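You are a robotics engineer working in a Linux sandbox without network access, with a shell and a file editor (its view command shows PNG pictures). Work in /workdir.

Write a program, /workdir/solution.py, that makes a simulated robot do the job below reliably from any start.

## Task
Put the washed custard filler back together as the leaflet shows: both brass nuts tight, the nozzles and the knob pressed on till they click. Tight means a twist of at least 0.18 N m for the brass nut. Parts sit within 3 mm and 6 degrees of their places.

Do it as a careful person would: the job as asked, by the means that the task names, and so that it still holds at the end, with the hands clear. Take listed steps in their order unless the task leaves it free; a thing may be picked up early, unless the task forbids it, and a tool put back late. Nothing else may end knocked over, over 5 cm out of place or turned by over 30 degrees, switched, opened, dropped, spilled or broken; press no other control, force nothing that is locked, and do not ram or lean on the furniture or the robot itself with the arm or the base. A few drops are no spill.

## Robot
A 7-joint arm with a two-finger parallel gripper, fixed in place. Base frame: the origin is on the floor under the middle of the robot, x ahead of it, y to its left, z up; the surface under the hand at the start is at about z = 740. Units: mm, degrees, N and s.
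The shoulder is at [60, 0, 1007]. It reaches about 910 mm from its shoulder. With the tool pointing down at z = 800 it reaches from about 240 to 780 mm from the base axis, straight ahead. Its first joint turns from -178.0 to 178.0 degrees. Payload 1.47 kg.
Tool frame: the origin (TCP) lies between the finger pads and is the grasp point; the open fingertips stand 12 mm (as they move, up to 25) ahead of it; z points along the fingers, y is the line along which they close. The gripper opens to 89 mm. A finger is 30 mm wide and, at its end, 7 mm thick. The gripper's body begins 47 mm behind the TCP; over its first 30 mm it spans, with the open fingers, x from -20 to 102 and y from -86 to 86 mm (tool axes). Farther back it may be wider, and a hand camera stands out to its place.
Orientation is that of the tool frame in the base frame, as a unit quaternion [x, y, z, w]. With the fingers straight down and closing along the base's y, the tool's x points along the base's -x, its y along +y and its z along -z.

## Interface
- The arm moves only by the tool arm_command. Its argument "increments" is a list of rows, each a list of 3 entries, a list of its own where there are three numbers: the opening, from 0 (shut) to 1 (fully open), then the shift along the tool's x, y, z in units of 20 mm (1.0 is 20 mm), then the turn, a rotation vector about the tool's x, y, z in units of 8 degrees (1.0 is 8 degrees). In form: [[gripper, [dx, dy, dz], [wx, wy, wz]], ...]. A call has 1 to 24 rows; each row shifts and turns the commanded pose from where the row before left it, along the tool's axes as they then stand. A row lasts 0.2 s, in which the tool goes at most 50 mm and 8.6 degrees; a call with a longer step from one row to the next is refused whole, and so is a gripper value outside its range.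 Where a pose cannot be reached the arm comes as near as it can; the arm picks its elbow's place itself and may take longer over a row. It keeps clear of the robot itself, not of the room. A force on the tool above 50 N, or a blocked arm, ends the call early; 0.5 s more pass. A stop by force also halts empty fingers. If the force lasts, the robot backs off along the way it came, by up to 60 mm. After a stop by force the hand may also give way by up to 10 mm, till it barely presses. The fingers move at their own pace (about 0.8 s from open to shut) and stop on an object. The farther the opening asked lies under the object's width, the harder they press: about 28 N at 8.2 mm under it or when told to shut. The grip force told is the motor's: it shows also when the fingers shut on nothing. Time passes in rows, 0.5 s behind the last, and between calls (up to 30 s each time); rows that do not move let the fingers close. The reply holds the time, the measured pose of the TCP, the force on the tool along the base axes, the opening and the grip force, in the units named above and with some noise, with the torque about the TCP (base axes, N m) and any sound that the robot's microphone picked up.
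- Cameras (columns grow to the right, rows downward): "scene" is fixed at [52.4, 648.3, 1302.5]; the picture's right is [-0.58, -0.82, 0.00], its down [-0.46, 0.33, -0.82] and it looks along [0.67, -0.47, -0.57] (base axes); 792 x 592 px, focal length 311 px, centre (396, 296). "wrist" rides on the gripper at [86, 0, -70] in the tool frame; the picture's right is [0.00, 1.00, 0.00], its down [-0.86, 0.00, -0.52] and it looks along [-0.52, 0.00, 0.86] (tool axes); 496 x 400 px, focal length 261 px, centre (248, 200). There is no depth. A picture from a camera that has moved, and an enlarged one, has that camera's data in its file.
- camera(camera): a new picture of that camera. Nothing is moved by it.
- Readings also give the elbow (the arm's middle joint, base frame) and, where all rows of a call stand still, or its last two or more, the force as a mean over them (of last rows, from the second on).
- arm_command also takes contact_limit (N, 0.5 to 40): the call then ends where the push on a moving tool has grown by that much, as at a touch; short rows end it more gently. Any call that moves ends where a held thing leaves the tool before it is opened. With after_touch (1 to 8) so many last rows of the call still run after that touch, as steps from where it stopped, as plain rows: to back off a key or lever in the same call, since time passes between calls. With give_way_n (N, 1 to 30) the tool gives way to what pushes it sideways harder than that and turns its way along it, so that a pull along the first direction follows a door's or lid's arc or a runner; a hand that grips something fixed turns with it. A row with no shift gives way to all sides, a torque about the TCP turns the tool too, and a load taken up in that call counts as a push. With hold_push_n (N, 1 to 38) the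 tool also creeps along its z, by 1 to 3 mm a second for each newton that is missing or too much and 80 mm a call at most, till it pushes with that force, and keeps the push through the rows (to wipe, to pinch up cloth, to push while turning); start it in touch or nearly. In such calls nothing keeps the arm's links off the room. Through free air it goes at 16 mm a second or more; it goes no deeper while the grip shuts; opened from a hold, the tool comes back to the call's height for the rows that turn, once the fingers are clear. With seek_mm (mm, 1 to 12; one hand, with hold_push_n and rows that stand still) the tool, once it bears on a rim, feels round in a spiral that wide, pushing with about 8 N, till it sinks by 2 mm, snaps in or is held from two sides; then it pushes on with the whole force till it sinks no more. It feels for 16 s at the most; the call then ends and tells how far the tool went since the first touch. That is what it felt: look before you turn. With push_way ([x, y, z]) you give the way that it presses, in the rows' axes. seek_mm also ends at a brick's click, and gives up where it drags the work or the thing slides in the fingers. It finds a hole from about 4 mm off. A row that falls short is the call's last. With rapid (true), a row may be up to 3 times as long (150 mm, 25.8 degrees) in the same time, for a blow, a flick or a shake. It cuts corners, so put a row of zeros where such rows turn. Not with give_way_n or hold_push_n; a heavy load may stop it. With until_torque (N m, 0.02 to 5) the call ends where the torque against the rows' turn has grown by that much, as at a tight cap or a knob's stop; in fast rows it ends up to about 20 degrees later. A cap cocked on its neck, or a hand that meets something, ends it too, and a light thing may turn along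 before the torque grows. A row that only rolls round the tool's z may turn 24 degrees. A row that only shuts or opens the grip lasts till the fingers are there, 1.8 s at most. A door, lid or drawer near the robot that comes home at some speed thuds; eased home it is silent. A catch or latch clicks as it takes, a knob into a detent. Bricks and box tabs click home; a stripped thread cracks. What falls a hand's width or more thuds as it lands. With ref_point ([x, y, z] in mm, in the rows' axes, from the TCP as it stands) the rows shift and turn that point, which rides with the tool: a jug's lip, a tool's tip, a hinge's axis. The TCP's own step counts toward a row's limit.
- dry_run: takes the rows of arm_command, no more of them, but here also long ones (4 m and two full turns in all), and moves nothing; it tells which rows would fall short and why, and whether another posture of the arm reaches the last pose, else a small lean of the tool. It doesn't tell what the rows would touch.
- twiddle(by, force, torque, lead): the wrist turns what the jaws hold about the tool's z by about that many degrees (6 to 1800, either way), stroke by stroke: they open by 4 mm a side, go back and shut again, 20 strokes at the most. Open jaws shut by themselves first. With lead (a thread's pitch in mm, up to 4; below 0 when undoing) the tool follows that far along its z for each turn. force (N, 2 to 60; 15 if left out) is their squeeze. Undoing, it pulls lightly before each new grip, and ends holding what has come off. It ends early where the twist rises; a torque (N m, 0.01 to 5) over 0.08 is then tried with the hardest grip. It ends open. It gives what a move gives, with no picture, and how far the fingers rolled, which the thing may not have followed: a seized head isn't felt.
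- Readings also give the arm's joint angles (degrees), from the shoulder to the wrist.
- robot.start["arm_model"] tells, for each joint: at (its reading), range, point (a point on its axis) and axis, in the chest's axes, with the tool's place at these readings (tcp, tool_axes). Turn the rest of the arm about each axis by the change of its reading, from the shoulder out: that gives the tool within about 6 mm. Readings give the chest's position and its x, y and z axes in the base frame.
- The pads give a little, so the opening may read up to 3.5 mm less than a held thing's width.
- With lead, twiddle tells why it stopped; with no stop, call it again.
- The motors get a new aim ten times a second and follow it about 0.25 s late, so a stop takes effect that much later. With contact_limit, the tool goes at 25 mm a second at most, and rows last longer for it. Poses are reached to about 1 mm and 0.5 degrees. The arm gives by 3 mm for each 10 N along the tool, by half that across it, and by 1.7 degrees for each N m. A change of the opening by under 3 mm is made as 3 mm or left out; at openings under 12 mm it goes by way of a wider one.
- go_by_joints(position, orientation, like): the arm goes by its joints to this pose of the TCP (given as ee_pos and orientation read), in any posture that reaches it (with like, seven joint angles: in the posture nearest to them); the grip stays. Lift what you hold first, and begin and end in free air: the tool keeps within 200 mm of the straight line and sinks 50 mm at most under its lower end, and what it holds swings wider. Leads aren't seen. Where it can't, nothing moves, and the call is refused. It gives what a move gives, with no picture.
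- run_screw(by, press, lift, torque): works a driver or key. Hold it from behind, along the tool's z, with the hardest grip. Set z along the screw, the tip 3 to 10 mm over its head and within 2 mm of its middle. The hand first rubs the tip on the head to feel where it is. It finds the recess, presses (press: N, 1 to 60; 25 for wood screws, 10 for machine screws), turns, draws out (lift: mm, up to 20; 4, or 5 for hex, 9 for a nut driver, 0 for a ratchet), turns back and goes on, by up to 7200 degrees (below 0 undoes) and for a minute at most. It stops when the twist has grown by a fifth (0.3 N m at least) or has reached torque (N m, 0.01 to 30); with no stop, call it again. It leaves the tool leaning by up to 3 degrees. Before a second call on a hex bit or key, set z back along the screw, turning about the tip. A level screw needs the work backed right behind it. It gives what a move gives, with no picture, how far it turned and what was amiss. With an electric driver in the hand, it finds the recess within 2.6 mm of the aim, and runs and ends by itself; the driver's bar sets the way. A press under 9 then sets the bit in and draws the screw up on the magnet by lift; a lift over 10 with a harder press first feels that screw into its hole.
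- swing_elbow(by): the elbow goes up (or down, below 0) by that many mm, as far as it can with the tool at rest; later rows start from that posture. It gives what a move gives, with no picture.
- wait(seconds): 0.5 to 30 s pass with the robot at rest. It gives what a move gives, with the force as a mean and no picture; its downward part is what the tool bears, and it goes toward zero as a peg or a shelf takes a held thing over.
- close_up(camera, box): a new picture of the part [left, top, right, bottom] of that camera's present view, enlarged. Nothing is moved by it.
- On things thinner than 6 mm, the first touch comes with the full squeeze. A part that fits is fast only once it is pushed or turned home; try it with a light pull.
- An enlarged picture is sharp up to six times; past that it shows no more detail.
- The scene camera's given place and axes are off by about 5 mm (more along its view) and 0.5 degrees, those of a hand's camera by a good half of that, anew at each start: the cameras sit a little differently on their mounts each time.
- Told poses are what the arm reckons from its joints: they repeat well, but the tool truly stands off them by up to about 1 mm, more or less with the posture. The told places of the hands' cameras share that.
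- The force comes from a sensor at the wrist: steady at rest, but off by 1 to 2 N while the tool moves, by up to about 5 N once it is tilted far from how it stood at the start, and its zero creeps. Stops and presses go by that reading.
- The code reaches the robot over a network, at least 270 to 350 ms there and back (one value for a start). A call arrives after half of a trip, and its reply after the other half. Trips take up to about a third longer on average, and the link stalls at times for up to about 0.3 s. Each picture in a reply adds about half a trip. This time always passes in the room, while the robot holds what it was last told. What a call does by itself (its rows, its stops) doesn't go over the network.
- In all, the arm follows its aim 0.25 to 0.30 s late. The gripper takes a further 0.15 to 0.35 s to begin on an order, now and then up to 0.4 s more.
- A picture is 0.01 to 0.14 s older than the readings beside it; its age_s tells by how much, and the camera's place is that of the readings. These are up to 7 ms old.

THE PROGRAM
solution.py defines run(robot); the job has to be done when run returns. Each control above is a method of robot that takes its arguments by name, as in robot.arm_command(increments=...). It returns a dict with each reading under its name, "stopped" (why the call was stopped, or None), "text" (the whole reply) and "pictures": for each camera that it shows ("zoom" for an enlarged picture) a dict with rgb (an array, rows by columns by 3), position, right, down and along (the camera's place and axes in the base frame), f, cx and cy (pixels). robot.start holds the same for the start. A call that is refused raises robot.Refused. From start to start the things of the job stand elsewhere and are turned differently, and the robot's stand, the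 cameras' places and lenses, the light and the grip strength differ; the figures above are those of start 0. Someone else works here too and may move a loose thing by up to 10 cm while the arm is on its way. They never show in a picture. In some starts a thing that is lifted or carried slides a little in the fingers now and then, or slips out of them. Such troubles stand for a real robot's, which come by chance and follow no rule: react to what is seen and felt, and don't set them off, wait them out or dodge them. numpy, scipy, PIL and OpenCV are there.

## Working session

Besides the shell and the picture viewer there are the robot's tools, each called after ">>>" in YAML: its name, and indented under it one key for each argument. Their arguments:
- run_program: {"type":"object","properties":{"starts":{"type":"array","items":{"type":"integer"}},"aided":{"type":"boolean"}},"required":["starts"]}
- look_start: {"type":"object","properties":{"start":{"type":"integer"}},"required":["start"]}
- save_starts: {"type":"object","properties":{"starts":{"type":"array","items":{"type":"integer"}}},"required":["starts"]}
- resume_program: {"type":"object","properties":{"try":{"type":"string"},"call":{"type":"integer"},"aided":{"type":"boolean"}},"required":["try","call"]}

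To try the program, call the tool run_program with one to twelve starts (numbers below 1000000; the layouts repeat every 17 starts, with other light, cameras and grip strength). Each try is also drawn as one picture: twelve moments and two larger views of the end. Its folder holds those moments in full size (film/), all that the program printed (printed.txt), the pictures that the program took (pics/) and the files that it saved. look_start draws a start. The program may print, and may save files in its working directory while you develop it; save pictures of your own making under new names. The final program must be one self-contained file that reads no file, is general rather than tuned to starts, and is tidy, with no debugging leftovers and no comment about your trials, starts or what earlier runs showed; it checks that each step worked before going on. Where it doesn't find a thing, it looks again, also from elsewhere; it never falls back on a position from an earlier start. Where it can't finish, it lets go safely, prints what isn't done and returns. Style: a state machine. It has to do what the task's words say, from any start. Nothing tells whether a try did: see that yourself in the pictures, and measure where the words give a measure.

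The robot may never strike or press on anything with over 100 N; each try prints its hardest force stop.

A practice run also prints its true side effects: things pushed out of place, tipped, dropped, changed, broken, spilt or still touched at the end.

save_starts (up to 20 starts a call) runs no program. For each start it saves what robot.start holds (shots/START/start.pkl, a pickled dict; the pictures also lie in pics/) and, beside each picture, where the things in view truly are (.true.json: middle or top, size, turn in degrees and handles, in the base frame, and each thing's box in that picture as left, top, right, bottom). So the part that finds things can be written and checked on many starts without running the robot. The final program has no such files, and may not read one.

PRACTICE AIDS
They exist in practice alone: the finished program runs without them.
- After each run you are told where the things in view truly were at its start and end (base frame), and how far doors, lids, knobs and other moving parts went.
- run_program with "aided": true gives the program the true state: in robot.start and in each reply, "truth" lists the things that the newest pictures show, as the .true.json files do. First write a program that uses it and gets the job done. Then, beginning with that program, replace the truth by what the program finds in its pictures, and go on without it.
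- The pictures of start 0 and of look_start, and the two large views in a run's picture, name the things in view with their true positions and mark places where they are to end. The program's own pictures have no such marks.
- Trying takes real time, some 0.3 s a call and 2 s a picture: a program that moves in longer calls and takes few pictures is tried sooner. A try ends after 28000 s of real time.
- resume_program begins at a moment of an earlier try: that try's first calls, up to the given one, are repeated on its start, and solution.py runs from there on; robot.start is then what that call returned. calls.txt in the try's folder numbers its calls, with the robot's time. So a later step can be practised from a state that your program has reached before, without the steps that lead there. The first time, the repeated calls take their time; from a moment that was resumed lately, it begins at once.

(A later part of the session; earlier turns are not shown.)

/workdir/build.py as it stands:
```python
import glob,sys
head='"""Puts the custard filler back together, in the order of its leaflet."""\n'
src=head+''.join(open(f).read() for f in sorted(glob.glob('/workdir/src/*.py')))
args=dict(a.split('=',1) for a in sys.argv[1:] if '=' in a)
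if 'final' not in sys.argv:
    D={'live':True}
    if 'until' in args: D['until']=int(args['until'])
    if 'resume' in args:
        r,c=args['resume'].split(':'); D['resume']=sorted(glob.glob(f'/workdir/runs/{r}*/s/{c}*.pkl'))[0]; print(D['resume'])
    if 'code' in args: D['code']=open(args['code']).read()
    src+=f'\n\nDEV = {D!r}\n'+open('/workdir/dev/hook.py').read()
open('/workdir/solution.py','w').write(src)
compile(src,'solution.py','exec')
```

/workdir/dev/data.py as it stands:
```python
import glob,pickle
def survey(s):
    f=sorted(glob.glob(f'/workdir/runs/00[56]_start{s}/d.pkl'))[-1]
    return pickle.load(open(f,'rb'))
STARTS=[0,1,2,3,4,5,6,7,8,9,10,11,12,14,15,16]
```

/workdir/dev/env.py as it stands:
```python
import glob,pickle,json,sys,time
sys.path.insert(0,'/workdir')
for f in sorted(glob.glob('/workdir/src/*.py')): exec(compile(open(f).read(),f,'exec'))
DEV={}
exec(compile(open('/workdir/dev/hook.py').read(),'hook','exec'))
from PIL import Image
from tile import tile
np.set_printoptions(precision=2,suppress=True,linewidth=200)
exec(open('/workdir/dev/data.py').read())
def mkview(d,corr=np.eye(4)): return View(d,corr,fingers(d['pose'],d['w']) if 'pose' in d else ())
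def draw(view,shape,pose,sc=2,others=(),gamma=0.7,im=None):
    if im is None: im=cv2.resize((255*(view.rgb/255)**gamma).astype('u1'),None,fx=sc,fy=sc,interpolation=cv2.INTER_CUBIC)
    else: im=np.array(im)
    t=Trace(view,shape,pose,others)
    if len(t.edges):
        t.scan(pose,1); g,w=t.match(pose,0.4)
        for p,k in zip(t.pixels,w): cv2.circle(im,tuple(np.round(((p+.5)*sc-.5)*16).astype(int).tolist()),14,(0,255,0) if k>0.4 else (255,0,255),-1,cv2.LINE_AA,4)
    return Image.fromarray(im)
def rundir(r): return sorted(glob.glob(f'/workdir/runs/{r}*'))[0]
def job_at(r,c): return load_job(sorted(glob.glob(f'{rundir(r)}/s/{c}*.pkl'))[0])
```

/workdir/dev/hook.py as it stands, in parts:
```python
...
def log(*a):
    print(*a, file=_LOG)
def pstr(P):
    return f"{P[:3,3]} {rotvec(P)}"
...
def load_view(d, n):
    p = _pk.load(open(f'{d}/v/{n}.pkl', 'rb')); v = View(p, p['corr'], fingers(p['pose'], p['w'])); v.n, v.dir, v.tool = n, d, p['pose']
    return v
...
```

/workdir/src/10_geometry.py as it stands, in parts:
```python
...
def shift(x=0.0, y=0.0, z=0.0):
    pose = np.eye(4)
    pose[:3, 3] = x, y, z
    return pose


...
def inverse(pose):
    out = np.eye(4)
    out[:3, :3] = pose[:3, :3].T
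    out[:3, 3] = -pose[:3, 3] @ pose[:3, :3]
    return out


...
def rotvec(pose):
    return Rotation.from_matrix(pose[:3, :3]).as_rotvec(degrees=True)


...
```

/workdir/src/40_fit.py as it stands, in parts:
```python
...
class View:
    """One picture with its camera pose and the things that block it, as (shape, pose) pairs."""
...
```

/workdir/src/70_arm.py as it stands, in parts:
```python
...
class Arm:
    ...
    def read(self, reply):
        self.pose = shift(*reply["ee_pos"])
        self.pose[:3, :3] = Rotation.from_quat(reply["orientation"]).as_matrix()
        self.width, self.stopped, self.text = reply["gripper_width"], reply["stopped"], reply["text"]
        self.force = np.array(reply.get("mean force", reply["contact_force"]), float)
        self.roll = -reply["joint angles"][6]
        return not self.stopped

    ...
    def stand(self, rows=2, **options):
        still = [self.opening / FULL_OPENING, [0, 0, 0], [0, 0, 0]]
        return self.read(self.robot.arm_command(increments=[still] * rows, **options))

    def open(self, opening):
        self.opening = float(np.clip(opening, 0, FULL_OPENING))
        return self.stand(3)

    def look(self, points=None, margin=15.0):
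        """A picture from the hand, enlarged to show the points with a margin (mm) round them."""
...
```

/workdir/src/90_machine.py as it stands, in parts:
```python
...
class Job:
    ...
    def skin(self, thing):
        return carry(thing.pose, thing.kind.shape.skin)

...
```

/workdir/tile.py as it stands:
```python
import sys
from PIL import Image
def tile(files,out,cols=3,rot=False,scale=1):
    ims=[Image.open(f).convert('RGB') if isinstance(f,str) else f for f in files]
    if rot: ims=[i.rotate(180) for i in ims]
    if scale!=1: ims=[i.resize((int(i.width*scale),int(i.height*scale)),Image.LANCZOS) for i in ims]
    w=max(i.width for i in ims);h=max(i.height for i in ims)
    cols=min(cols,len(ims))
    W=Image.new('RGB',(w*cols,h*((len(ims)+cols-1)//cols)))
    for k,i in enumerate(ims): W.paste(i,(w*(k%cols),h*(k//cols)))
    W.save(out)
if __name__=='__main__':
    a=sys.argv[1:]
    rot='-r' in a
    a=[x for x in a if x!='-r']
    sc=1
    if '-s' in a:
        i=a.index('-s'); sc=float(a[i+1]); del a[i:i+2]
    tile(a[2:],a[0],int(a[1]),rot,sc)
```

```bash
cd /workdir; cut -c1-330 runs/007_start0/log.txt | sed -n '10,200p'
```

```text
   #17 t26.2 arm_command[5]  p[417.7, -94.8, 1069.9] F[0.1, -0.2, -0.2] T[0.0, 0.03, 0.04] w88.8 g0.0 J7 18.7 :: 
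   #19 t28.7 arm_command[5]  p[423.9, 64.5, 1070.7] F[0.2, 0.2, 0.0] T[-0.04, 0.04, 0.0] w88.8 g0.1 J7 12.8 :: 
   #21 t31.3 arm_command[6]  p[362.1, 212.7, 1070.5] F[0.2, 0.2, 0.1] T[-0.02, 0.05, 0.0] w88.8 g0.1 J7 6.3 :: 
   #23 t33.9 arm_command[6]  p[244.0, 320.4, 1069.9] F[0.4, 0.4, 0.1] T[-0.06, 0.09, 0.03] w88.8 g0.0 J7 1.2 :: 
== calibrate step 0 dose knob call 24 t33.9 real 53 cpu 8 
   #25 t45.6 arm_command[15]  p[501.8, 20.1, 939.8] F[0.0, 0.1, -0.3] T[-0.01, 0.01, 0.0] w88.8 g0.1 J7 1.4 :: 
   #27 t49.4 arm_command[12]  p[500.0, 20.0, 939.5] F[0.1, 0.2, -0.1] T[-0.04, 0.02, -0.01] w88.8 g0.0 J7 -68.3 :: 
   #29 t53.2 arm_command[12]  p[500.3, 18.5, 940.1] F[0.1, 0.1, 0.0] T[-0.03, 0.03, 0.01] w88.8 g0.0 J7 -138.1 :: 
   #31 t59.5 arm_command[24]  p[500.3, 18.8, 939.6] F[-0.1, 0.3, 0.0] T[-0.06, 0.01, 0.0] w88.8 g0.1 J7 35.3 :: 
   #32 t61.8 arm_command[7]  p[500.4, 18.9, 940.3] F[0.0, 0.4, 0.0] T[-0.07, 0.01, 0.0] w88.8 g0.2 J7 70.7 :: 
   #34 t65.6 arm_command[12]  p[499.8, 18.9, 940.3] F[0.0, 0.1, 0.0] T[-0.03, 0.02, 0.01] w88.8 g0.1 J7 141.1 :: 
      fit BASE v[26] score 0.66 n1036 at [500.17  18.71 812.39] moved [-0.17 -0.48  0.04] [ 0.03 -0.32 -0.04]
      fit BASE v[28] score 0.68 n1079 at [500.31  19.24 812.26] moved [-0.03  0.05 -0.1 ] [ 0.08 -0.07  0.02]
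      fit BASE v[30] score 0.66 n1187 at [500.03  19.58 812.25] moved [-0.31  0.39 -0.1 ] [-0.12  0.04 -0.05]
      fit BASE v[33] score 0.69 n1052 at [499.5   18.68 812.64] moved [-0.84 -0.51  0.29] [-0.21 -0.27  0.03]
      fit BASE v[35] score 0.67 n1181 at [499.11  19.32 812.46] moved [-1.23  0.13  0.11] [-0.27 -0.1  -0.03]
      fit TABLE_TOP v[2, 4, 6, 8, 10, 12, 14, 16, 18, 20, 22, 24] score 0.74 n1615 at [570.96  20.54 740.48] moved [-1.04  0.54 -0.02] [ 0.    0.   -0.42]
== take_stock step 0 dose knob call 35 t65.6 real 90 cpu 12 
    filler base 1.3 [499.83  19.15 812.35] -92 0
    pump housing 1.44 [570.71 225.05 753.28] 96 0
    pump gasket 1.58 [477.32 396.29 755.12] 87 0
    follower plate 1.68 [ 597.85 -330.    771.74] -90 0
    wear plate 1.43 [387.08 400.82 759.69] 87 1
    hopper lid 1.8 [ 388.07 -374.29  758.3 ] -91 0
    pump cover 1.22 [566.95 391.27 766.09] 87 0
    drip tray 1.35 [ 426.94 -233.01  749.21] -3 0
    dose knob 1.6 [ 477.89 -108.55  749.67] -90 0
    hopper 1.35 [ 711.68 -156.8   801.39] -90 0
    hopper stand 1.32 [ 560.34 -164.66  752.74] -90 0
    lobe rotor 1.32 [360.43 251.35 752.25] -75 0
    lobe rotor 1.25 [472.45 197.2  752.07] -12 0
    brass nut 1.3 [346.58 184.   747.32] -78 0
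    brass nut 1.29 [351.07  39.95 747.72] -82 0
    filling nozzle 1.17 [ 362.32 -152.21  748.82] -94 96
    filling nozzle 1.16 [ 355.84 -108.94  748.95] -83 96
    correction [-0.68 -0.39  0.1 ] [-0.16  0.05  0.06]
== choose step 0 dose knob call 35 t65.6 real 115 cpu 36 
== approach step 0 dose knob call 35 t65.6 real 115 cpu 37 
   #36 t97.9 arm_command[13]  p[478.5, -108.1, 847.7] F[0.4, 0.0, -0.1] T[0.0, 0.05, 0.01] w44.0 g0.1 J7 58.5 :: 
      fit KNOB v[37] score 0.88 n126 at [ 477.6  -108.56  749.35] moved [-0.3  -0.   -0.32] [ 0. -0. -1.]
== pick step 0 dose knob call 37 t97.9 real 142 cpu 37 
   #38 t99.9 arm_command[3]  p[477.3, -108.4, 793.1] F[0.0, 0.1, 0.2] T[-0.04, 0.01, -0.01] w44.0 g0.1 J7 53.5 :: 
   #39 t101.8 arm_command[5] {'contact_limit': 6} p[477.2, -108.8, 768.5] F[-0.4, 0.2, 0.0] T[-0.05, -0.03, -0.01] w44.0 g0.0 J7 50.8 :: 
   #40 t102.9 arm_command[1]  p[477.2, -108.8, 768.6] F[0.1, 0.2, 0.2] T[-0.05, 0.03, 0.0] w44.0 g0.0 J7 50.8 :: 
   #41 t105.0 arm_command[3]  p[478.2, -108.5, 768.6] F[0.02, 0.23, 0.31] T[-0.04, 0.02, 0.0] w30.0 g27.9 J7 51.1 :: 
   #42 t106.5 arm_command[3]  p[477.8, -108.2, 803.9] F[0.5, 0.3, 0.0] T[-0.05, 0.08, 0.0] w30.0 g27.9 J7 55.2 :: 
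== carry step 0 dose knob call 42 t106.5 real 153 cpu 37 hold-vs-nominal [0. 0. 0.] [0. 0. 0.] to-seat [-70.02 -94.35 -44.37] [ -0.76   0.3  -74.51]
   #43 t110.4 arm_command[15]  p[570.0, -37.6, 892.6] F[0.1, 0.1, 0.1] T[-0.02, 0.03, 0.0] w30.0 g28.2 J7 -6.7 :: 
== align step 0 dose knob call 43 t110.4 real 161 cpu 37 hold-vs-nominal [0. 0. 0.] [0. 0. 0.] to-seat [-0.74  0.1  43.46] [-0.11 -0.19 -0.08]
      fit KNOB v[44] score 0.96 n65 at [569.25 -38.1  874.11] moved [-0.94 -0.5   0.43] [-0.03  0.16  0.  ]
      fit BASE v[45] score 0.68 n642 at [499.3   19.09 812.72] moved [-0.53 -0.06  0.37] [ 0.   -0.15 -0.09]
   #46 t113.3 arm_command[4]  p[571.2, -38.0, 868.5] F[0.2, -0.3, -0.2] T[0.04, 0.04, -0.01] w30.0 g28.1 J7 -8.1 :: 
      fit KNOB v[47] score 0.93 n64 at [571.08 -38.3  849.98] moved [ 0.63  0.09 -0.02] [ 0.04  0.02 -0.01]
      fit BASE v[48] score 0.70 n501 at [499.3   19.08 812.67] moved [ 0.01 -0.01 -0.05] [ 0.   -0.04 -0.  ]
   #49 t115.5 arm_command[1]  p[571.1, -37.4, 863.0] F[0.1, 0.0, 0.0] T[-0.01, 0.01, 0.0] w30.0 g27.9 J7 -8.2 :: 
      fit KNOB v[50] score 0.94 n65 at [570.33 -37.55 844.49] moved [-0.69  0.15  0.01] [ 0.03  0.01 -0.01]
      fit BASE v[51] score 0.68 n467 at [499.23  19.2  812.5 ] moved [-0.07  0.12 -0.17] [ 0.   -0.02  0.02]
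   #52 t117.7 arm_command[1]  p[570.9, -37.4, 863.4] F[0.0, 0.0, 0.0] T[-0.02, 0.0, 0.0] w30.0 g27.9 J7 -7.9 :: 
== insert step 0 dose knob call 52 t117.7 real 179 cpu 37 hold-vs-nominal [-0.93  0.3  -0.43] [ 0.04 -0.19  0.02] to-seat [-0.09  0.32 14.28] [ 0.18 -0.29 -0.02]
   #53 t120.0 arm_command[6] {'contact_limit': 5} p[571.0, -37.6, 850.4] F[0.0, -0.1, 0.5] T[0.0, 0.04, 0.0] w30.0 g28.0 J7 -7.9 :: stopped in row 6: the force on the tool changed by as much as was asked; the commanded pose now lies on the row's line, as far along as the tool got
== press step 0 dose knob call 53 t120.0 real 183 cpu 37 hold-vs-nominal [-0.93  0.3  -0.43] [ 0.04 -0.19  0.02] to-seat [-0.16 -0.18  1.28] [-0.35 -0.09 -0.02]
   #54 t123.3 arm_command[12] {'hold_push_n': 28, 'push_way': [-0.0, -0.0, 1.0]} p[572.9, -37.8, 845.2] F[-9.88, 1.23, 23.57] T[0.07, 0.42, 0.0] w30.0 g27.6 J7 -8.4 :: 
== release step 0 dose knob call 54 t123.3 real 191 cpu 37 hold-vs-nominal [-0.93  0.3  -0.43] [ 0.04 -0.19  0.02] to-seat [ 1.74  0.28 -3.94] [-0.07 -0.25 -0.14]
   #55 t126.1 arm_command[3]  p[572.7, -38.1, 845.5] F[0.14, -0.08, 0.15] T[-0.01, 0.04, -0.01] w44.0 g0.0 J7 -8.3 :: 
   #56 t127.8 arm_command[3]  p[571.4, -37.4, 890.0] F[0.2, -0.1, -0.1] T[0.0, 0.03, 0.02] w44.0 g0.0 J7 -6.6 :: 
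== verify step 0 dose knob call 56 t127.8 real 198 cpu 37 
      fit KNOB v[57] score 0.86 n125 at [570.41 -38.34 831.04] moved [-0.07 -0.48  0.43] [-0.11  0.37 -0.15]
== choose step 1 drip tray call 57 t127.8 real 199 cpu 37 
== approach step 1 drip tray call 57 t127.8 real 199 cpu 37 
   #58 t130.8 arm_command[8]  p[427.3, -206.2, 851.2] F[-0.2, 0.1, 0.1] T[-0.02, -0.03, -0.02] w20.0 g0.1 J7 -27.0 :: 
      fit TRAY v[59] score 0.56 n404 at [ 427.88 -232.54  751.27] moved [0.94 0.47 2.06] [ 0.11  0.2  -0.42]
== pick step 1 drip tray call 59 t130.8 real 204 cpu 38 
   #60 t132.9 arm_command[3]  p[430.2, -205.9, 798.6] F[0.1, 0.0, -0.2] T[-0.01, 0.01, 0.02] w20.0 g0.1 J7 -31.5 :: 
   #61 t134.8 arm_command[5] {'contact_limit': 6} p[429.3, -205.8, 774.2] F[0.2, -0.1, 0.0] T[0.0, 0.03, 0.0] w20.0 g0.0 J7 -35.4 :: 
   #62 t135.8 arm_command[1]  p[429.2, -206.1, 774.4] F[0.2, 0.1, 0.0] T[-0.02, 0.02, -0.01] w20.0 g0.1 J7 -35.4 :: 
   #63 t137.9 arm_command[3]  p[429.2, -206.1, 774.4] F[0.32, 0.09, 0.14] T[-0.01, 0.04, 0.0] w2.8 g24.5 J7 -34.9 :: 
   #64 t139.4 arm_command[3]  p[428.8, -206.1, 809.4] F[0.3, -0.1, -0.3] T[0.02, 0.04, 0.0] w2.8 g24.5 J7 -30.7 :: 
== carry step 1 drip tray call 64 t139.4 real 216 cpu 38 hold-vs-nominal [0. 0. 0.] [0. 0. 0.] to-seat [-253.57   -1.36   26.  ] [  0.7    0.46 -92.3 ]
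   #65 t144.8 arm_command[21]  p[405.4, 21.7, 821.5] F[0.2, 0.0, -0.1] T[0.0, 0.04, -0.01] w2.8 g25.5 J7 -80.2 :: 
== align step 1 drip tray call 65 t144.8 real 227 cpu 38 hold-vs-nominal [0. 0. 0.] [0. 0. 0.] to-seat [-0.    0.25 37.77] [-0.03  0.17  0.38]
      fit TRAY v[66] score 0.48 n260 at [431.78  20.23 797.48] moved [-0.37 -0.91 -1.56] [-0.7   0.13  0.1 ]
      fit BASE v[67] score 0.57 n191 at [499.87  18.89 812.45] moved [ 0.63 -0.3  -0.05] [-0.05 -0.09  0.3 ]
   #68 t147.4 arm_command[3]  p[407.0, 21.1, 799.3] F[0.0, -0.1, -0.2] T[0.01, 0.02, 0.0] w2.8 g25.1 J7 -83.2 :: 
      fit TRAY v[69] score 0.53 n260 at [433.07  19.94 775.42] moved [-0.43  0.23  0.  ] [ 0.45  0.5  -0.23]
      fit BASE v[70] score 0.61 n139 at [500.15  18.69 812.61] moved [ 0.28 -0.21  0.16] [-0.03  0.01 -0.06]
   #71 t149.5 arm_command[1]  p[407.6, 22.2, 793.9] F[0.4, 0.0, -0.1] T[-0.01, 0.06, 0.01] w2.8 g25.4 J7 -83.5 :: 
      fit TRAY v[72] score 0.54 n263 at [433.78  22.78 769.61] moved [-0.07  1.69 -0.6 ] [0.5  0.27 0.04]
      fit BASE v[73] score 0.58 n115 at [500.2   18.45 812.39] moved [ 0.06 -0.24 -0.22] [-0.02 -0.01 -0.12]
   #74 t151.7 arm_command[1]  p[407.2, 20.1, 794.7] F[0.1, -0.2, -0.2] T[0.03, 0.02, 0.01] w2.8 g24.5 J7 -82.1 :: 
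== insert step 1 drip tray call 74 t151.7 real 245 cpu 38 hold-vs-nominal [ 0.95 -0.56  1.74] [0.92 0.23 0.11] to-seat [0.25 0.31 9.41] [ 0.09 -0.07  0.08]
   #75 t153.2 arm_command[4] {'contact_limit': 5} p[408.1, 19.6, 791.2] F[0.2, -0.3, 0.3] T[-0.03, 0.05, -0.01] w2.8 g25.0 J7 -82.6 :: stopped in row 3: the force on the tool changed by as much as was asked; the commanded pose now lies on the row's line, as far along as the tool got
== release step 1 drip tray call 75 t153.2 real 247 cpu 38 hold-vs-nominal [ 0.95 -0.56  1.74] [0.92 0.23 0.11] to-seat [-0.33 -0.56  5.9 ] [0.08 0.09 0.08]
   #76 t155.3 arm_command[3]  p[407.3, 20.1, 791.5] F[0.18, -0.14, 0.1] T[-0.01, 0.02, -0.01] w20.0 g0.0 J7 -82.4 :: 
   #77 t156.8 arm_command[3]  p[407.0, 19.1, 851.7] F[0.1, -0.1, 0.0] T[0.01, 0.01, 0.0] w20.0 g0.0 J7 -78.4 :: 
== verify step 1 drip tray call 77 t156.8 real 253 cpu 38 
      fit TRAY v[78] score 0.56 n361 at [431.95  21.91 763.93] moved [-1.91  1.67  2.86] [ 0.31 -0.2  -0.21]
== choose step 2 wear plate call 78 t156.8 real 255 cpu 38 
== approach step 2 wear plate call 78 t156.8 real 255 cpu 38 
   #79 t161.4 arm_command[15]  p[385.6, 401.3, 857.4] F[0.1, 0.0, 0.0] T[0.0, 0.02, -0.01] w71.6 g0.1 J7 -35.9 :: 
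      fit WEAR_PLATE v[80] score 0.86 n350 at [387.41 400.73 758.21] moved [ 0.33 -0.09 -1.48] [-0.26 -0.52 -0.07]
== pick step 2 wear plate call 80 t161.4 real 262 cpu 38 
   #81 t163.4 arm_command[3]  p[388.2, 400.6, 801.8] F[0.0, 0.0, 0.0] T[-0.02, 0.0, 0.0] w72.0 g0.0 J7 -35.8 :: 
   #82 t165.5 arm_command[6] {'contact_limit': 6} p[388.1, 400.7, 775.3] F[0.1, -0.1, -0.1] T[0.01, 0.02, -0.01] w71.6 g0.1 J7 -35.6 :: 
   #83 t166.6 arm_command[1]  p[386.5, 400.5, 776.6] F[0.2, -0.1, 0.1] T[0.01, 0.02, 0.0] w71.6 g0.1 J7 -35.9 :: 
   #84 t168.4 arm_command[3]  p[387.1, 400.8, 776.8] F[0.09, -0.42, 1.32] T[0.02, -0.01, 0.0] w58.0 g28.0 J7 -35.9 :: 
   #85 t169.9 arm_command[3]  p[386.5, 400.9, 811.4] F[0.1, 0.0, -3.3] T[-0.03, 0.04, -0.01] w58.0 g28.0 J7 -35.8 :: 
== carry step 2 wear plate call 85 t169.9 real 277 cpu 38 hold-vs-nominal [0. 0. 0.] [0. 0. 0.] to-seat [379.48 128.74 -29.55] [ 0.55 -0.22 -1.44]
   #86 t173.7 arm_command[14]  p[503.6, 18.4, 932.6] F[0.1, 0.0, -3.6] T[-0.02, 0.01, -0.01] w58.0 g28.2 J7 -84.6 :: 
== align step 2 wear plate call 86 t173.7 real 286 cpu 38 hold-vs-nominal [0. 0. 0.] [0. 0. 0.] to-seat [ 0.09  0.14 90.69] [ 0.06  0.41 -0.3 ]
      fit WEAR_PLATE v[87] score 0.85 n300 at [503.    18.56 913.9 ] moved [-0.81  0.27 -0.73] [-0.04  0.2   0.19]
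      fit BASE v[88] score 0.66 n463 at [499.49  19.09 812.53] moved [-0.72  0.64  0.14] [-0.01  0.03  0.08]
   #89 t176.3 arm_command[3]  p[504.2, 17.9, 908.7] F[0.2, -0.2, -3.2] T[0.01, 0.03, 0.01] w58.0 g27.8 J7 -86.5 :: 
      fit WEAR_PLATE v[90] score 0.82 n300 at [503.96  17.92 889.87] moved [ 0.23 -0.43 -0.13] [-0.06 -0.14  0.12]
      fit BASE v[91] score 0.68 n396 at [499.6   18.97 812.42] moved [ 0.12 -0.12 -0.11] [-0.03  0.02 -0.05]
   #92 t178.4 arm_command[1]  p[504.1, 20.0, 904.5] F[-0.2, 0.0, -3.7] T[0.0, -0.01, -0.01] w58.0 g28.1 J7 -85.5 :: 
      fit WEAR_PLATE v[93] score 0.82 n300 at [503.71  19.91 885.75] moved [0.02 0.05 0.08] [ 0.06 -0.13 -0.14]
      fit BASE v[94] score 0.66 n437 at [499.66  19.28 812.41] moved [ 0.06  0.31 -0.01] [ 0.01  0.02 -0.05]
   #95 t180.6 arm_command[1]  p[504.2, 18.3, 903.1] F[0.0, -0.1, -3.7] T[0.0, -0.01, 0.0] w58.0 g27.7 J7 -85.7 :: 
== insert step 2 wear plate call 95 t180.6 real 306 cpu 39 hold-vs-nominal [-0.12 -0.59  0.77] [-0.07 -0.04 -0.18] to-seat [-0.81  0.02 60.39] [ 0.   -0.14 -0.26]
   #96 t183.4 arm_command[21] {'contact_limit': 5} p[505.1, 19.5, 883.1] F[-0.2, 1.4, -4.0] T[0.01, 0.05, 0.02] w58.0 g27.3 J7 -86.4 :: stopped in row 9: the force on the tool changed by as much as was asked; the commanded pose now lies on the row's line, as far along as the tool got
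== release step 2 wear plate call 96 t183.4 real 312 cpu 39 hold-vs-nominal [-0.12 -0.59  0.77] [-0.07 -0.04 -0.18] to-seat [ 0.23 -0.6  40.38] [0.08 0.26 0.39]
   #97 t185.2 arm_command[3]  p[504.6, 18.5, 883.3] F[0.04, 0.61, -0.84] T[-0.01, -0.01, -0.01] w72.0 g0.0 J7 -86.5 :: 
   #98 t186.7 arm_command[3]  p[504.2, 18.4, 943.1] F[0.2, -0.1, -0.1] T[0.01, 0.03, -0.01] w72.0 g0.2 J7 -85.1 :: 
== verify step 2 wear plate call 98 t186.7 real 316 cpu 39 
      fit WEAR_PLATE v[99] score 0.71 n274 at [503.95  18.81 828.52] moved [-0.58 -0.33  4.56] [0.22 0.59 0.06]
```

```bash
cd /workdir; cat > /tmp/c.py <<'E'
for i in range(6):
    r=robot.wait(seconds=0.5)
for i in range(4):
    arm.stand(2)
for f in (5,12,20,28,36):
    arm.stand(10, hold_push_n=f); log(arm.text)
    v=arm.look(job.skin(job.thing),20)
state=None
E
python3 build.py resume=007:53_ code=/tmp/c.py; cat > /tmp/a.py <<'E'
exec(open('/workdir/dev/env.py').read())
j=job_at('007','53_'); d=rundir('007')
for n in (37,44,45,47,48,50,51,57,59,66,67,69,70,72,73):
    v=load_view(d,n); print(n,(v.told@inverse(j.arm.lens.pose)-v.tool)[:3,3],rotvec(v.told@inverse(j.arm.lens.pose)@inverse(v.tool)))
E
python3 /tmp/a.py
```

```text
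/workdir/runs/007_start0/s/53_press.pkl
37 [-0.89  0.06  0.09] [ 0.04 -0.06 -0.07]
44 [-1.01 -0.78  0.1 ] [ 0.12  0.04 -0.11]
45 [-1.   -0.76  0.2 ] [ 0.11  0.04 -0.12]
47 [-0.43 -0.65  0.1 ] [ 0.16 -0.1  -0.08]
48 [-0.65 -0.65 -0.07] [ 0.15 -0.08 -0.08]
50 [-1.22 -0.48 -0.01] [ 0.14  0.01 -0.06]
51 [-1.21 -0.49  0.17] [ 0.15 -0.   -0.06]
57 [-1.02 -0.85 -0.26] [ 0.1   0.1  -0.12]
59 [-0.7  -0.38  0.05] [-0.01 -0.05  0.05]
66 [-0.25 -0.71 -0.19] [-0.01  0.14 -0.09]
67 [-0.06 -0.81 -0.09] [-0.01  0.13 -0.12]
69 [-0.5  -0.45  0.25] [ 0.02  0.05 -0.05]
70 [-0.39 -0.45  0.34] [ 0.02  0.04 -0.05]
72 [-0.5  -0.83 -0.52] [ 0.14  0.08 -0.04]
73 [-0.39 -0.81 -0.34] [ 0.15  0.07 -0.04]
```

>>> resume_program:
  try: "007_start0"
  call: 53

```text
start 0: the program ran to its end; ended at 150 s after 20 calls; force stops 0; side effects: fill base is still touched; fill knob is still touched; picture: runs/008_start0/film.png
truly, at the start (base frame, mm): custard filler base middle [501.0, 19.0, 809.0], turned -92.0 degrees; wear plate middle [388.0, 401.0, 756.0], turned -93.0 degrees; pump gasket middle [478.0, 396.0, 755.0], turned -93.0 degrees; pump cover middle [568.0, 391.0, 765.0], turned -93.0 degrees; pump housing middle [558.0, 224.0, 752.0], turned -85.0 degrees; lobe rotor middle [361.0, 251.0, 751.0], turned 105.0 degrees; lobe rotor middle [473.0, 197.0, 751.0], turned 168.0 degrees; hopper middle [712.0, -157.0, 800.0], turned 28.0 degrees; follower plate middle [598.0, -330.0, 769.0], turned -77.0 degrees; hopper lid middle [389.0, -374.0, 757.0], turned -37.0 degrees; drip tray middle [428.0, -232.0, 750.0], turned -3.0 degrees; brass nut middle [348.0, 184.0, 747.0], turned 75.0 degrees; filling nozzle middle [356.0, -109.0, 747.0], turned -83.0 degrees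; brass nut middle [352.0, 40.0, 747.0], turned 51.0 degrees; filling nozzle middle [363.0, -152.0, 747.0], turned -94.0 degrees; dose knob middle [478.0, -109.0, 749.0], turned 13.0 degrees
truly, at the end (base frame, mm): custard filler base middle [501.0, 19.0, 809.0], turned -92.0 degrees; wear plate middle [388.0, 401.0, 756.0], turned -93.0 degrees; pump gasket middle [478.0, 396.0, 755.0], turned -93.0 degrees; pump cover middle [568.0, 391.0, 765.0], turned -93.0 degrees; pump housing middle [558.0, 224.0, 752.0], turned -85.0 degrees; lobe rotor middle [361.0, 251.0, 751.0], turned 105.0 degrees; lobe rotor middle [473.0, 197.0, 751.0], turned 168.0 degrees; hopper middle [712.0, -157.0, 800.0], turned 28.0 degrees; follower plate middle [598.0, -330.0, 769.0], turned -77.0 degrees; hopper lid middle [389.0, -374.0, 757.0], turned -37.0 degrees; drip tray middle [428.0, -232.0, 750.0], turned -3.0 degrees; brass nut middle [348.0, 184.0, 747.0], turned 75.0 degrees; filling nozzle middle [356.0, -109.0, 747.0], turned -83.0 degrees; brass nut middle [352.0, 40.0, 747.0], turned 51.0 degrees; filling nozzle middle [363.0, -152.0, 747.0], turned -94.0 degrees; dose knob middle [572.0, -38.0, 830.0], turned 86.0 degrees
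left 15 t 149.7 real 55 cpu 1
```

```bash
cd /workdir; grep -v '^chest\|^elbow\|^joint\|^orient' runs/008_start0/log.txt | cut -c1-250; cat runs/007_start0/calls.txt | sed -n '50,56p'; python3 show.py 008 60-80
```

```text
   #54 t121.4 wait[0] {'seconds': 0.5} p[571.0, -37.6, 850.3] F[0.1, -0.02, 0.46] T[-0.01, 0.03, 0.01] w30.0 g27.8 J7 -7.9 :: 
   #55 t122.7 wait[0] {'seconds': 0.5} p[571.0, -37.5, 850.3] F[0.16, 0.01, 0.46] T[0.0, 0.04, -0.01] w30.0 g27.9 J7 -7.9 :: 
   #56 t124.0 wait[0] {'seconds': 0.5} p[571.0, -37.5, 850.3] F[0.17, 0.03, 0.48] T[-0.02, 0.03, 0.0] w30.0 g27.4 J7 -7.9 :: 
   #57 t125.4 wait[0] {'seconds': 0.5} p[571.0, -37.5, 850.3] F[0.19, 0.02, 0.47] T[-0.02, 0.03, 0.01] w30.0 g28.2 J7 -7.9 :: 
   #58 t126.7 wait[0] {'seconds': 0.5} p[571.0, -37.6, 850.3] F[0.19, 0.01, 0.48] T[-0.02, 0.04, 0.0] w30.0 g28.1 J7 -7.9 :: 
   #59 t128.1 wait[0] {'seconds': 0.5} p[571.0, -37.5, 850.3] F[0.18, -0.01, 0.49] T[-0.01, 0.04, 0.0] w30.0 g27.6 J7 -7.9 :: 
   #60 t129.3 arm_command[2]  p[571.0, -37.5, 850.3] F[0.19, -0.01, 0.5] T[-0.01, 0.03, 0.0] w30.0 g27.6 J7 -7.9 :: 
   #61 t130.6 arm_command[2]  p[571.0, -37.6, 850.3] F[0.18, -0.02, 0.5] T[-0.01, 0.05, 0.0] w30.0 g28.2 J7 -7.9 :: 
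   #62 t131.9 arm_command[2]  p[571.0, -37.5, 850.3] F[0.21, -0.01, 0.52] T[0.01, 0.05, 0.0] w30.0 g27.9 J7 -7.9 :: 
   #63 t133.2 arm_command[2]  p[571.0, -37.5, 850.3] F[0.2, -0.01, 0.5] T[-0.02, 0.03, -0.01] w30.0 g28.2 J7 -7.9 :: 
   #64 t136.1 arm_command[10] {'hold_push_n': 5} p[571.0, -37.6, 850.1] F[-2.07, 0.14, 4.87] T[-0.01, 0.13, 0.0] w30.0 g27.8 J7 -7.9 :: 
clock: 136.1
ee_pos: [571.0, -37.6, 850.1]
contact_force: [-2.7, 0.2, 6.0]
mean force: [-2.07, 0.14, 4.87]
torque: [-0.01, 0.13, 0.0]
gripper_width: 30.0
grasp_force: 27.8
   #66 t139.5 arm_command[10] {'hold_push_n': 12} p[571.1, -37.6, 850.0] F[-5.61, 0.43, 11.35] T[0.01, 0.15, 0.0] w30.0 g27.6 J7 -7.9 :: 
clock: 139.5
ee_pos: [571.1, -37.6, 850.0]
contact_force: [-5.8, 0.4, 11.7]
mean force: [-5.61, 0.43, 11.35]
torque: [0.01, 0.15, 0.0]
gripper_width: 30.0
grasp_force: 27.6
   #68 t142.9 arm_command[10] {'hold_push_n': 20} p[572.0, -37.7, 847.3] F[-7.72, 0.98, 17.96] T[0.01, 0.14, -0.01] w30.0 g28.2 J7 -8.2 :: 
clock: 142.9
ee_pos: [572.0, -37.7, 847.3]
contact_force: [-7.4, 1.0, 19.0]
mean force: [-7.72, 0.98, 17.96]
torque: [0.01, 0.14, -0.01]
gripper_width: 30.0
grasp_force: 28.2
   #70 t146.3 arm_command[10] {'hold_push_n': 28} p[573.0, -37.6, 845.2] F[-10.86, 1.32, 26.77] T[0.1, 0.43, -0.01] w30.0 g27.5 J7 -8.3 :: 
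clock: 146.3
ee_pos: [573.0, -37.6, 845.2]
contact_force: [-11.9, 1.5, 29.0]
mean force: [-10.86, 1.32, 26.77]
torque: [0.1, 0.43, -0.01]
gripper_width: 30.0
grasp_force: 27.5
   #72 t149.7 arm_command[10] {'hold_push_n': 36} p[573.2, -37.6, 844.9] F[-14.5, 1.84, 35.17] T[0.1, 0.89, 0.0] w30.0 g28.3 J7 -8.4 :: heard: snap
clock: 149.7
ee_pos: [573.2, -37.6, 844.9]
contact_force: [-14.2, 2.0, 36.4]
mean force: [-14.5, 1.84, 35.17]
torque: [0.1, 0.89, 0.0]
gripper_width: 30.0
grasp_force: 28.3
heard: snap
50 115.8 s close_up
51 116.3 s close_up
52 117.7 s arm_command
53 120.0 s arm_command
54 123.3 s arm_command
55 126.1 s arm_command
56 127.8 s arm_command
```

View /tmp/a.png

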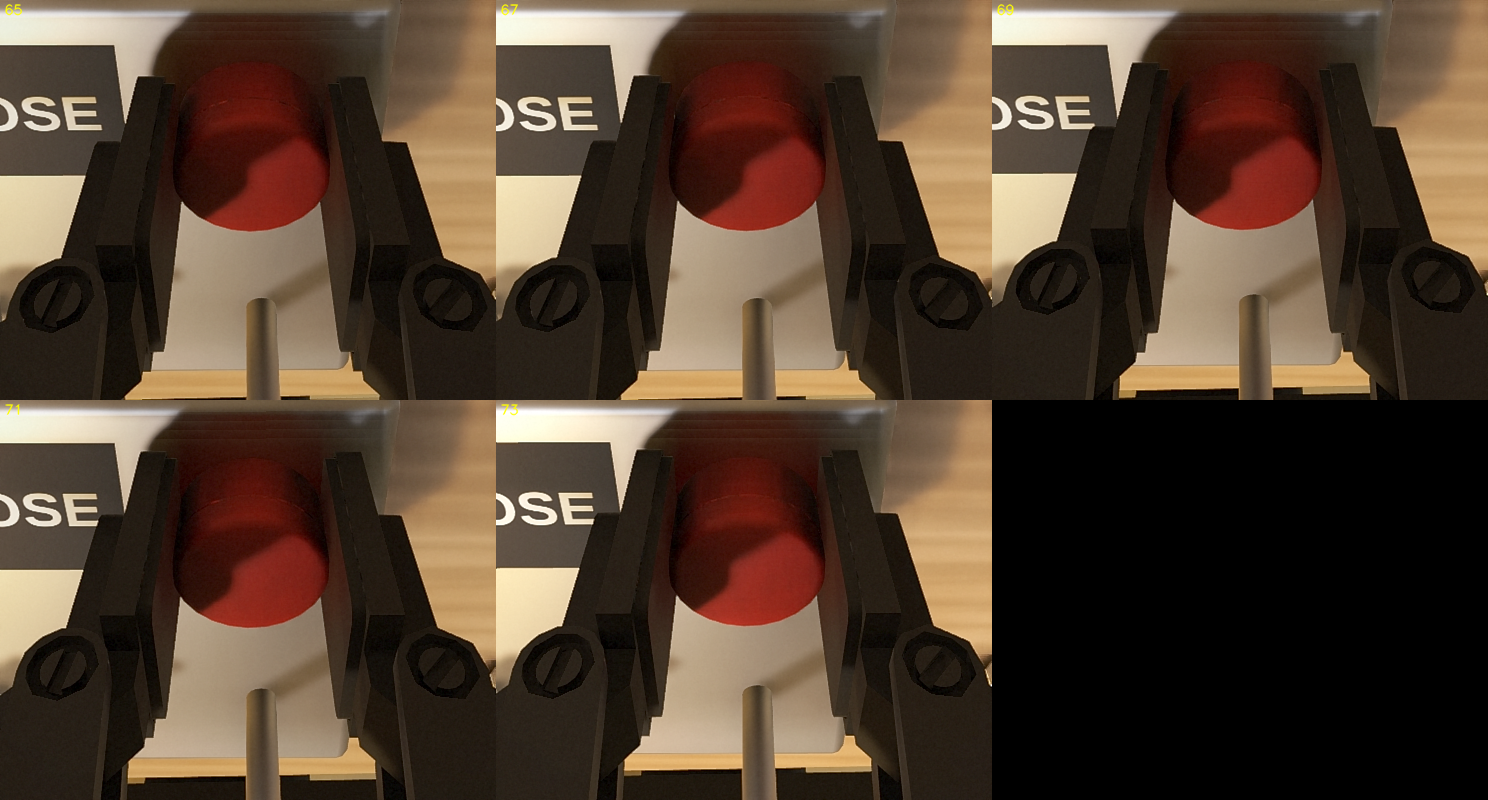

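```bash
cd /workdir; cat > /tmp/c.py <<'E'
cmd=arm.pose.copy()
def mv(d,n=1,hold=0,**k):
    global cmd
    r=robot.arm_command(increments=[[0,(np.array(d)/20/n).tolist(),[0,0,0]]]*n+[[0,[0,0,0],[0,0,0]]]*hold,**k); arm.read(r)
    cmd=cmd@shift(*d); log('MV',d,n,hold,'err',pstr(inverse(cmd)@arm.pose),r['orientation'],r['joint angles'])
for d in [(0,.3,0)]*5+[(0,-.3,0)]*5+[(.3,0,0)]*5+[(-.3,0,0)]*5+[(0,0,1)]*5+[(0,0,-1)]*5+[(0,0,5),(0,0,-5)]*2: mv(d)
for d in [(0,0,5),(0,0,-5)]*2: mv(d,5)
for d in [(0,0,5),(0,0,-5)]*2: mv(d,1,4)
p=robot.camera(camera='wrist')['pictures']['wrist']; log({k:(v.tolist() if hasattr(v,'tolist') else v) for k,v in p.items() if k!='rgb'})
log(pstr(arm.lens.pose), pstr(inverse(arm.pose)@View(p).told))
state=None
E
python3 build.py resume=007:43_ code=/tmp/c.py
```

```text
/workdir/runs/007_start0/s/43_align.pkl
```

>>> resume_program:
  try: "007_start0"
  call: 43

```text
start 0: the program ran to its end; ended at 163 s after 43 calls; force stops 0; side effects: fill knob is still touched; picture: runs/009_start0/film.png
truly, at the start (base frame, mm): custard filler base middle [501.0, 19.0, 809.0], turned -92.0 degrees; wear plate middle [388.0, 401.0, 756.0], turned -93.0 degrees; pump gasket middle [478.0, 396.0, 755.0], turned -93.0 degrees; pump cover middle [568.0, 391.0, 765.0], turned -93.0 degrees; pump housing middle [558.0, 224.0, 752.0], turned -85.0 degrees; lobe rotor middle [361.0, 251.0, 751.0], turned 105.0 degrees; lobe rotor middle [473.0, 197.0, 751.0], turned 168.0 degrees; hopper middle [712.0, -157.0, 800.0], turned 28.0 degrees; follower plate middle [598.0, -330.0, 769.0], turned -77.0 degrees; hopper lid middle [389.0, -374.0, 757.0], turned -37.0 degrees; drip tray middle [428.0, -232.0, 750.0], turned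 -3.0 degrees; brass nut middle [348.0, 184.0, 747.0], turned 75.0 degrees; filling nozzle middle [356.0, -109.0, 747.0], turned -83.0 degrees; brass nut middle [352.0, 40.0, 747.0], turned 51.0 degrees; filling nozzle middle [363.0, -152.0, 747.0], turned -94.0 degrees; dose knob middle [478.0, -109.0, 749.0], turned 13.0 degrees
truly, at the end (base frame, mm): custard filler base middle [501.0, 19.0, 809.0], turned -92.0 degrees; wear plate middle [388.0, 401.0, 756.0], turned -93.0 degrees; pump gasket middle [478.0, 396.0, 755.0], turned -93.0 degrees; pump cover middle [568.0, 391.0, 765.0], turned -93.0 degrees; pump housing middle [558.0, 224.0, 752.0], turned -85.0 degrees; lobe rotor middle [361.0, 251.0, 751.0], turned 105.0 degrees; lobe rotor middle [473.0, 197.0, 751.0], turned 168.0 degrees; hopper middle [712.0, -157.0, 800.0], turned 28.0 degrees; follower plate middle [598.0, -330.0, 769.0], turned -77.0 degrees; hopper lid middle [389.0, -374.0, 757.0], turned -37.0 degrees; drip tray middle [428.0, -232.0, 750.0], turned -3.0 degrees; brass nut middle [348.0, 184.0, 747.0], turned 75.0 degrees; filling nozzle middle [356.0, -109.0, 747.0], turned -83.0 degrees; brass nut middle [352.0, 40.0, 747.0], turned 51.0 degrees; filling nozzle middle [363.0, -152.0, 747.0], turned -94.0 degrees; dose knob middle [571.0, -38.0, 873.0], turned 87.0 degrees
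left 15 t 162.3 real 88 cpu 1
```

```bash
cd /workdir; grep -v '^   #' runs/009_start0/log.txt | cut -c1-420; cat start0/pics/000_wrist.json
```

```text
MV (0, 0.3, 0) 1 0 err [ 0.72  0.48 -0.09] [-0.    0.    0.11] [1.0, -0.015, 0.005, 0.0] [15.4, 13.0, -20.9, 114.6, 5.9, 52.8, -6.8]
MV (0, 0.3, 0) 1 0 err [ 0.72  0.08 -0.09] [-0.    0.    0.11] [1.0, -0.015, 0.005, 0.0] [15.4, 13.0, -20.9, 114.6, 5.9, 52.8, -6.8]
MV (0, 0.3, 0) 1 0 err [0.15 0.9  0.  ] [-0.    0.    0.11] [1.0, -0.015, 0.005, 0.0] [15.4, 12.9, -21.0, 114.8, 5.9, 52.7, -6.9]
MV (0, 0.3, 0) 1 0 err [0.15 0.5  0.  ] [-0.    0.    0.11] [1.0, -0.015, 0.005, 0.0] [15.4, 12.9, -21.0, 114.8, 5.9, 52.7, -6.9]
MV (0, 0.3, 0) 1 0 err [0.15 0.2  0.  ] [-0.    0.    0.11] [1.0, -0.015, 0.005, 0.0] [15.4, 12.9, -21.0, 114.8, 5.9, 52.7, -6.9]
MV (0, -0.3, 0) 1 0 err [0.15 0.5  0.  ] [-0.    0.    0.11] [1.0, -0.015, 0.005, 0.0] [15.4, 12.9, -21.0, 114.8, 5.9, 52.7, -6.9]
MV (0, -0.3, 0) 1 0 err [0.15 0.8  0.  ] [-0.    0.    0.11] [1.0, -0.015, 0.005, 0.0] [15.4, 12.9, -21.0, 114.8, 5.9, 52.7, -6.9]
MV (0, -0.3, 0) 1 0 err [ 0.61 -0.12  0.01] [-0.    0.    0.11] [1.0, -0.015, 0.005, 0.0] [15.4, 13.0, -20.9, 114.6, 5.9, 52.7, -6.8]
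MV (0, -0.3, 0) 1 0 err [0.62 0.38 0.01] [-0.    0.    0.11] [1.0, -0.015, 0.005, 0.0] [15.4, 13.0, -20.9, 114.6, 5.9, 52.7, -6.8]
MV (0, -0.3, 0) 1 0 err [0.62 0.68 0.01] [-0.    0.    0.11] [1.0, -0.015, 0.005, 0.0] [15.4, 13.0, -20.9, 114.6, 5.9, 52.7, -6.8]
MV (0.3, 0, 0) 1 0 err [0.32 0.68 0.01] [-0.    0.    0.11] [1.0, -0.015, 0.005, 0.0] [15.4, 13.0, -20.9, 114.6, 5.9, 52.7, -6.8]
MV (0.3, 0, 0) 1 0 err [0.02 0.68 0.01] [-0.    0.    0.11] [1.0, -0.015, 0.005, 0.0] [15.4, 13.0, -20.9, 114.6, 5.9, 52.7, -6.8]
MV (0.3, 0, 0) 1 0 err [ 0.29 -0.23  0.01] [-0.    0.    0.11] [1.0, -0.015, 0.005, 0.0] [15.5, 13.1, -20.9, 114.5, 5.9, 52.8, -6.7]
MV (0.3, 0, 0) 1 0 err [-0.   -0.13  0.11] [-0.    0.    0.11] [1.0, -0.015, 0.005, 0.0] [15.5, 13.1, -20.9, 114.5, 5.9, 52.8, -6.7]
MV (0.3, 0, 0) 1 0 err [ 0.41  0.45 -0.08] [-0.    0.    0.11] [1.0, -0.015, 0.005, 0.0] [15.4, 13.3, -20.9, 114.3, 6.0, 52.8, -6.8]
MV (-0.3, 0, 0) 1 0 err [ 0.61  0.45 -0.08] [-0.    0.    0.11] [1.0, -0.015, 0.005, 0.0] [15.4, 13.3, -20.9, 114.3, 6.0, 52.8, -6.8]
MV (-0.3, 0, 0) 1 0 err [ 0.91  0.35 -0.08] [-0.    0.    0.11] [1.0, -0.015, 0.005, 0.0] [15.4, 13.3, -20.9, 114.3, 6.0, 52.8, -6.8]
MV (-0.3, 0, 0) 1 0 err [ 0.6  -0.03  0.11] [-0.    0.    0.11] [1.0, -0.015, 0.005, 0.0] [15.5, 13.1, -20.9, 114.5, 5.9, 52.8, -6.7]
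MV (-0.3, 0, 0) 1 0 err [ 0.9  -0.03  0.11] [-0.    0.    0.11] [1.0, -0.015, 0.005, 0.0] [15.5, 13.1, -20.9, 114.5, 5.9, 52.8, -6.7]
MV (-0.3, 0, 0) 1 0 err [0.43 0.99 0.1 ] [-0.    0.    0.11] [1.0, -0.015, 0.005, 0.0] [15.4, 13.0, -20.9, 114.7, 5.9, 52.7, -6.8]
MV (0, 0, 1) 1 0 err [ 0.42  0.79 -0.9 ] [-0.    0.    0.11] [1.0, -0.015, 0.005, 0.0] [15.4, 13.0, -20.9, 114.7, 5.9, 52.7, -6.8]
MV (0, 0, 1) 1 0 err [ 0.61  0.98 -0.59] [-0.    0.    0.11] [1.0, -0.015, 0.005, 0.0] [15.4, 13.1, -20.9, 114.8, 5.9, 52.5, -6.8]
MV (0, 0, 1) 1 0 err [ 0.5   0.99 -0.69] [-0.    0.    0.11] [1.0, -0.015, 0.005, 0.0] [15.4, 13.2, -20.9, 114.8, 6.0, 52.4, -6.9]
MV (0, 0, 1) 1 0 err [ 0.39  0.79 -0.4 ] [-0.    0.    0.11] [1.0, -0.015, 0.005, 0.0] [15.4, 13.3, -20.8, 114.9, 6.0, 52.2, -6.9]
MV (0, 0, 1) 1 0 err [ 0.18  0.79 -0.5 ] [-0.    0.    0.11] [1.0, -0.015, 0.005, 0.0] [15.3, 13.4, -20.8, 115.0, 6.1, 52.1, -6.9]
MV (0, 0, -1) 1 0 err [0.18 0.79 0.4 ] [-0.    0.    0.11] [1.0, -0.015, 0.005, 0.0] [15.3, 13.4, -20.8, 115.0, 6.1, 52.1, -6.9]
MV (0, 0, -1) 1 0 err [ 0.1  1.  -0.4] [-0.    0.    0.11] [1.0, -0.015, 0.005, 0.0] [15.4, 13.2, -20.8, 114.9, 6.0, 52.3, -6.9]
MV (0, 0, -1) 1 0 err [ 0.31  0.99 -0.6 ] [-0.    0.    0.11] [1.0, -0.015, 0.005, 0.0] [15.4, 13.1, -20.8, 114.8, 5.9, 52.5, -6.8]
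MV (0, 0, -1) 1 0 err [ 0.42  0.99 -0.6 ] [-0.    0.    0.11] [1.0, -0.015, 0.005, 0.0] [15.4, 13.0, -20.8, 114.7, 5.9, 52.6, -6.8]
MV (0, 0, -1) 1 0 err [ 0.23  0.99 -0.5 ] [-0.    0.    0.11] [1.0, -0.015, 0.005, 0.0] [15.4, 12.9, -20.9, 114.7, 5.8, 52.8, -6.8]
MV (0, 0, 5) 1 0 err [ 0.57  0.68 -0.09] [-0.    0.    0.11] [1.0, -0.015, 0.005, 0.0] [15.3, 13.4, -20.7, 115.0, 6.1, 52.0, -7.0]
MV (0, 0, -5) 1 0 err [ 0.33  0.99 -0.3 ] [-0.   -0.11  0.11] [1.0, -0.015, 0.004, 0.0] [15.3, 13.0, -20.8, 114.6, 5.8, 52.8, -6.8]
MV (0, 0, 5) 1 0 err [0.16 0.29 0.  ] [-0.    0.    0.11] [1.0, -0.015, 0.005, 0.0] [15.3, 13.3, -20.7, 115.1, 6.0, 51.9, -6.9]
MV (0, 0, -5) 1 0 err [-0.39  0.41 -0.3 ] [-0.   -0.11  0.11] [1.0, -0.015, 0.004, 0.0] [15.3, 12.8, -20.7, 114.9, 5.7, 52.7, -6.7]
MV (0, 0, 5) 5 0 err [0.47 0.59 0.  ] [-0.    0.    0.11] [1.0, -0.015, 0.005, 0.0] [15.2, 13.4, -20.6, 115.0, 6.0, 52.0, -6.9]
MV (0, 0, -5) 5 0 err [-0.09  0.4  -0.3 ] [-0.    0.    0.11] [1.0, -0.015, 0.005, 0.0] [15.3, 12.8, -20.7, 114.8, 5.7, 52.8, -6.7]
MV (0, 0, 5) 5 0 err [0.56 0.38 0.31] [-0.    0.    0.11] [1.0, -0.015, 0.005, 0.0] [15.2, 13.4, -20.6, 115.0, 6.0, 52.0, -6.9]
MV (0, 0, -5) 5 0 err [ 0.22  0.49 -0.2 ] [-0.    0.    0.11] [1.0, -0.015, 0.005, 0.0] [15.2, 12.9, -20.6, 114.7, 5.7, 52.8, -6.7]
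MV (0, 0, 5) 1 4 err [ 0.36  0.49 -0.1 ] [-0.    0.    0.11] [1.0, -0.015, 0.005, 0.0] [15.1, 13.4, -20.5, 115.0, 6.0, 52.0, -6.8]
MV (0, 0, -5) 1 4 err [ 0.01  0.4  -0.1 ] [-0.    0.    0.11] [1.0, -0.015, 0.005, 0.0] [15.1, 12.9, -20.6, 114.8, 5.7, 52.7, -6.7]
MV (0, 0, 5) 1 4 err [0.26 0.59 0.2 ] [-0.    0.    0.11] [1.0, -0.015, 0.005, 0.0] [15.0, 13.4, -20.5, 115.1, 6.0, 52.0, -6.8]
MV (0, 0, -5) 1 4 err [0.42 0.69 0.  ] [-0.    0.    0.11] [1.0, -0.015, 0.005, 0.0] [15.1, 13.0, -20.5, 114.7, 5.7, 52.7, -6.7]
{'position': [655.4, -41.0, 964.1], 'right': [-0.029, -0.9996, -0.0014], 'down': [-0.8604, 0.0243, 0.5089], 'along': [-0.5087, 0.016, -0.8608], 'f': 260.9, 'cx': 248.0, 'cy': 200.0, 'age_s': 0.08}
[ 86.6  -0.4 -70.9] [-24.44 -24.33  87.5 ] [ 85.66   0.24 -70.75] [-24.38 -24.46  87.5 ]
{"position": [310.3, 127.2, 1138.3], "right": [-0.0016, 1.0, 0.0008], "down": [0.856, 0.001, 0.5169], "along": [0.5169, 0.0015, -0.856], "f": 260.9, "cx": 248.0, "cy": 200.0, "age_s": 0.082}
```

```bash
cd /workdir; python3 show.py 007 59 72 78 80 93 99
```

```text
(no output)
```

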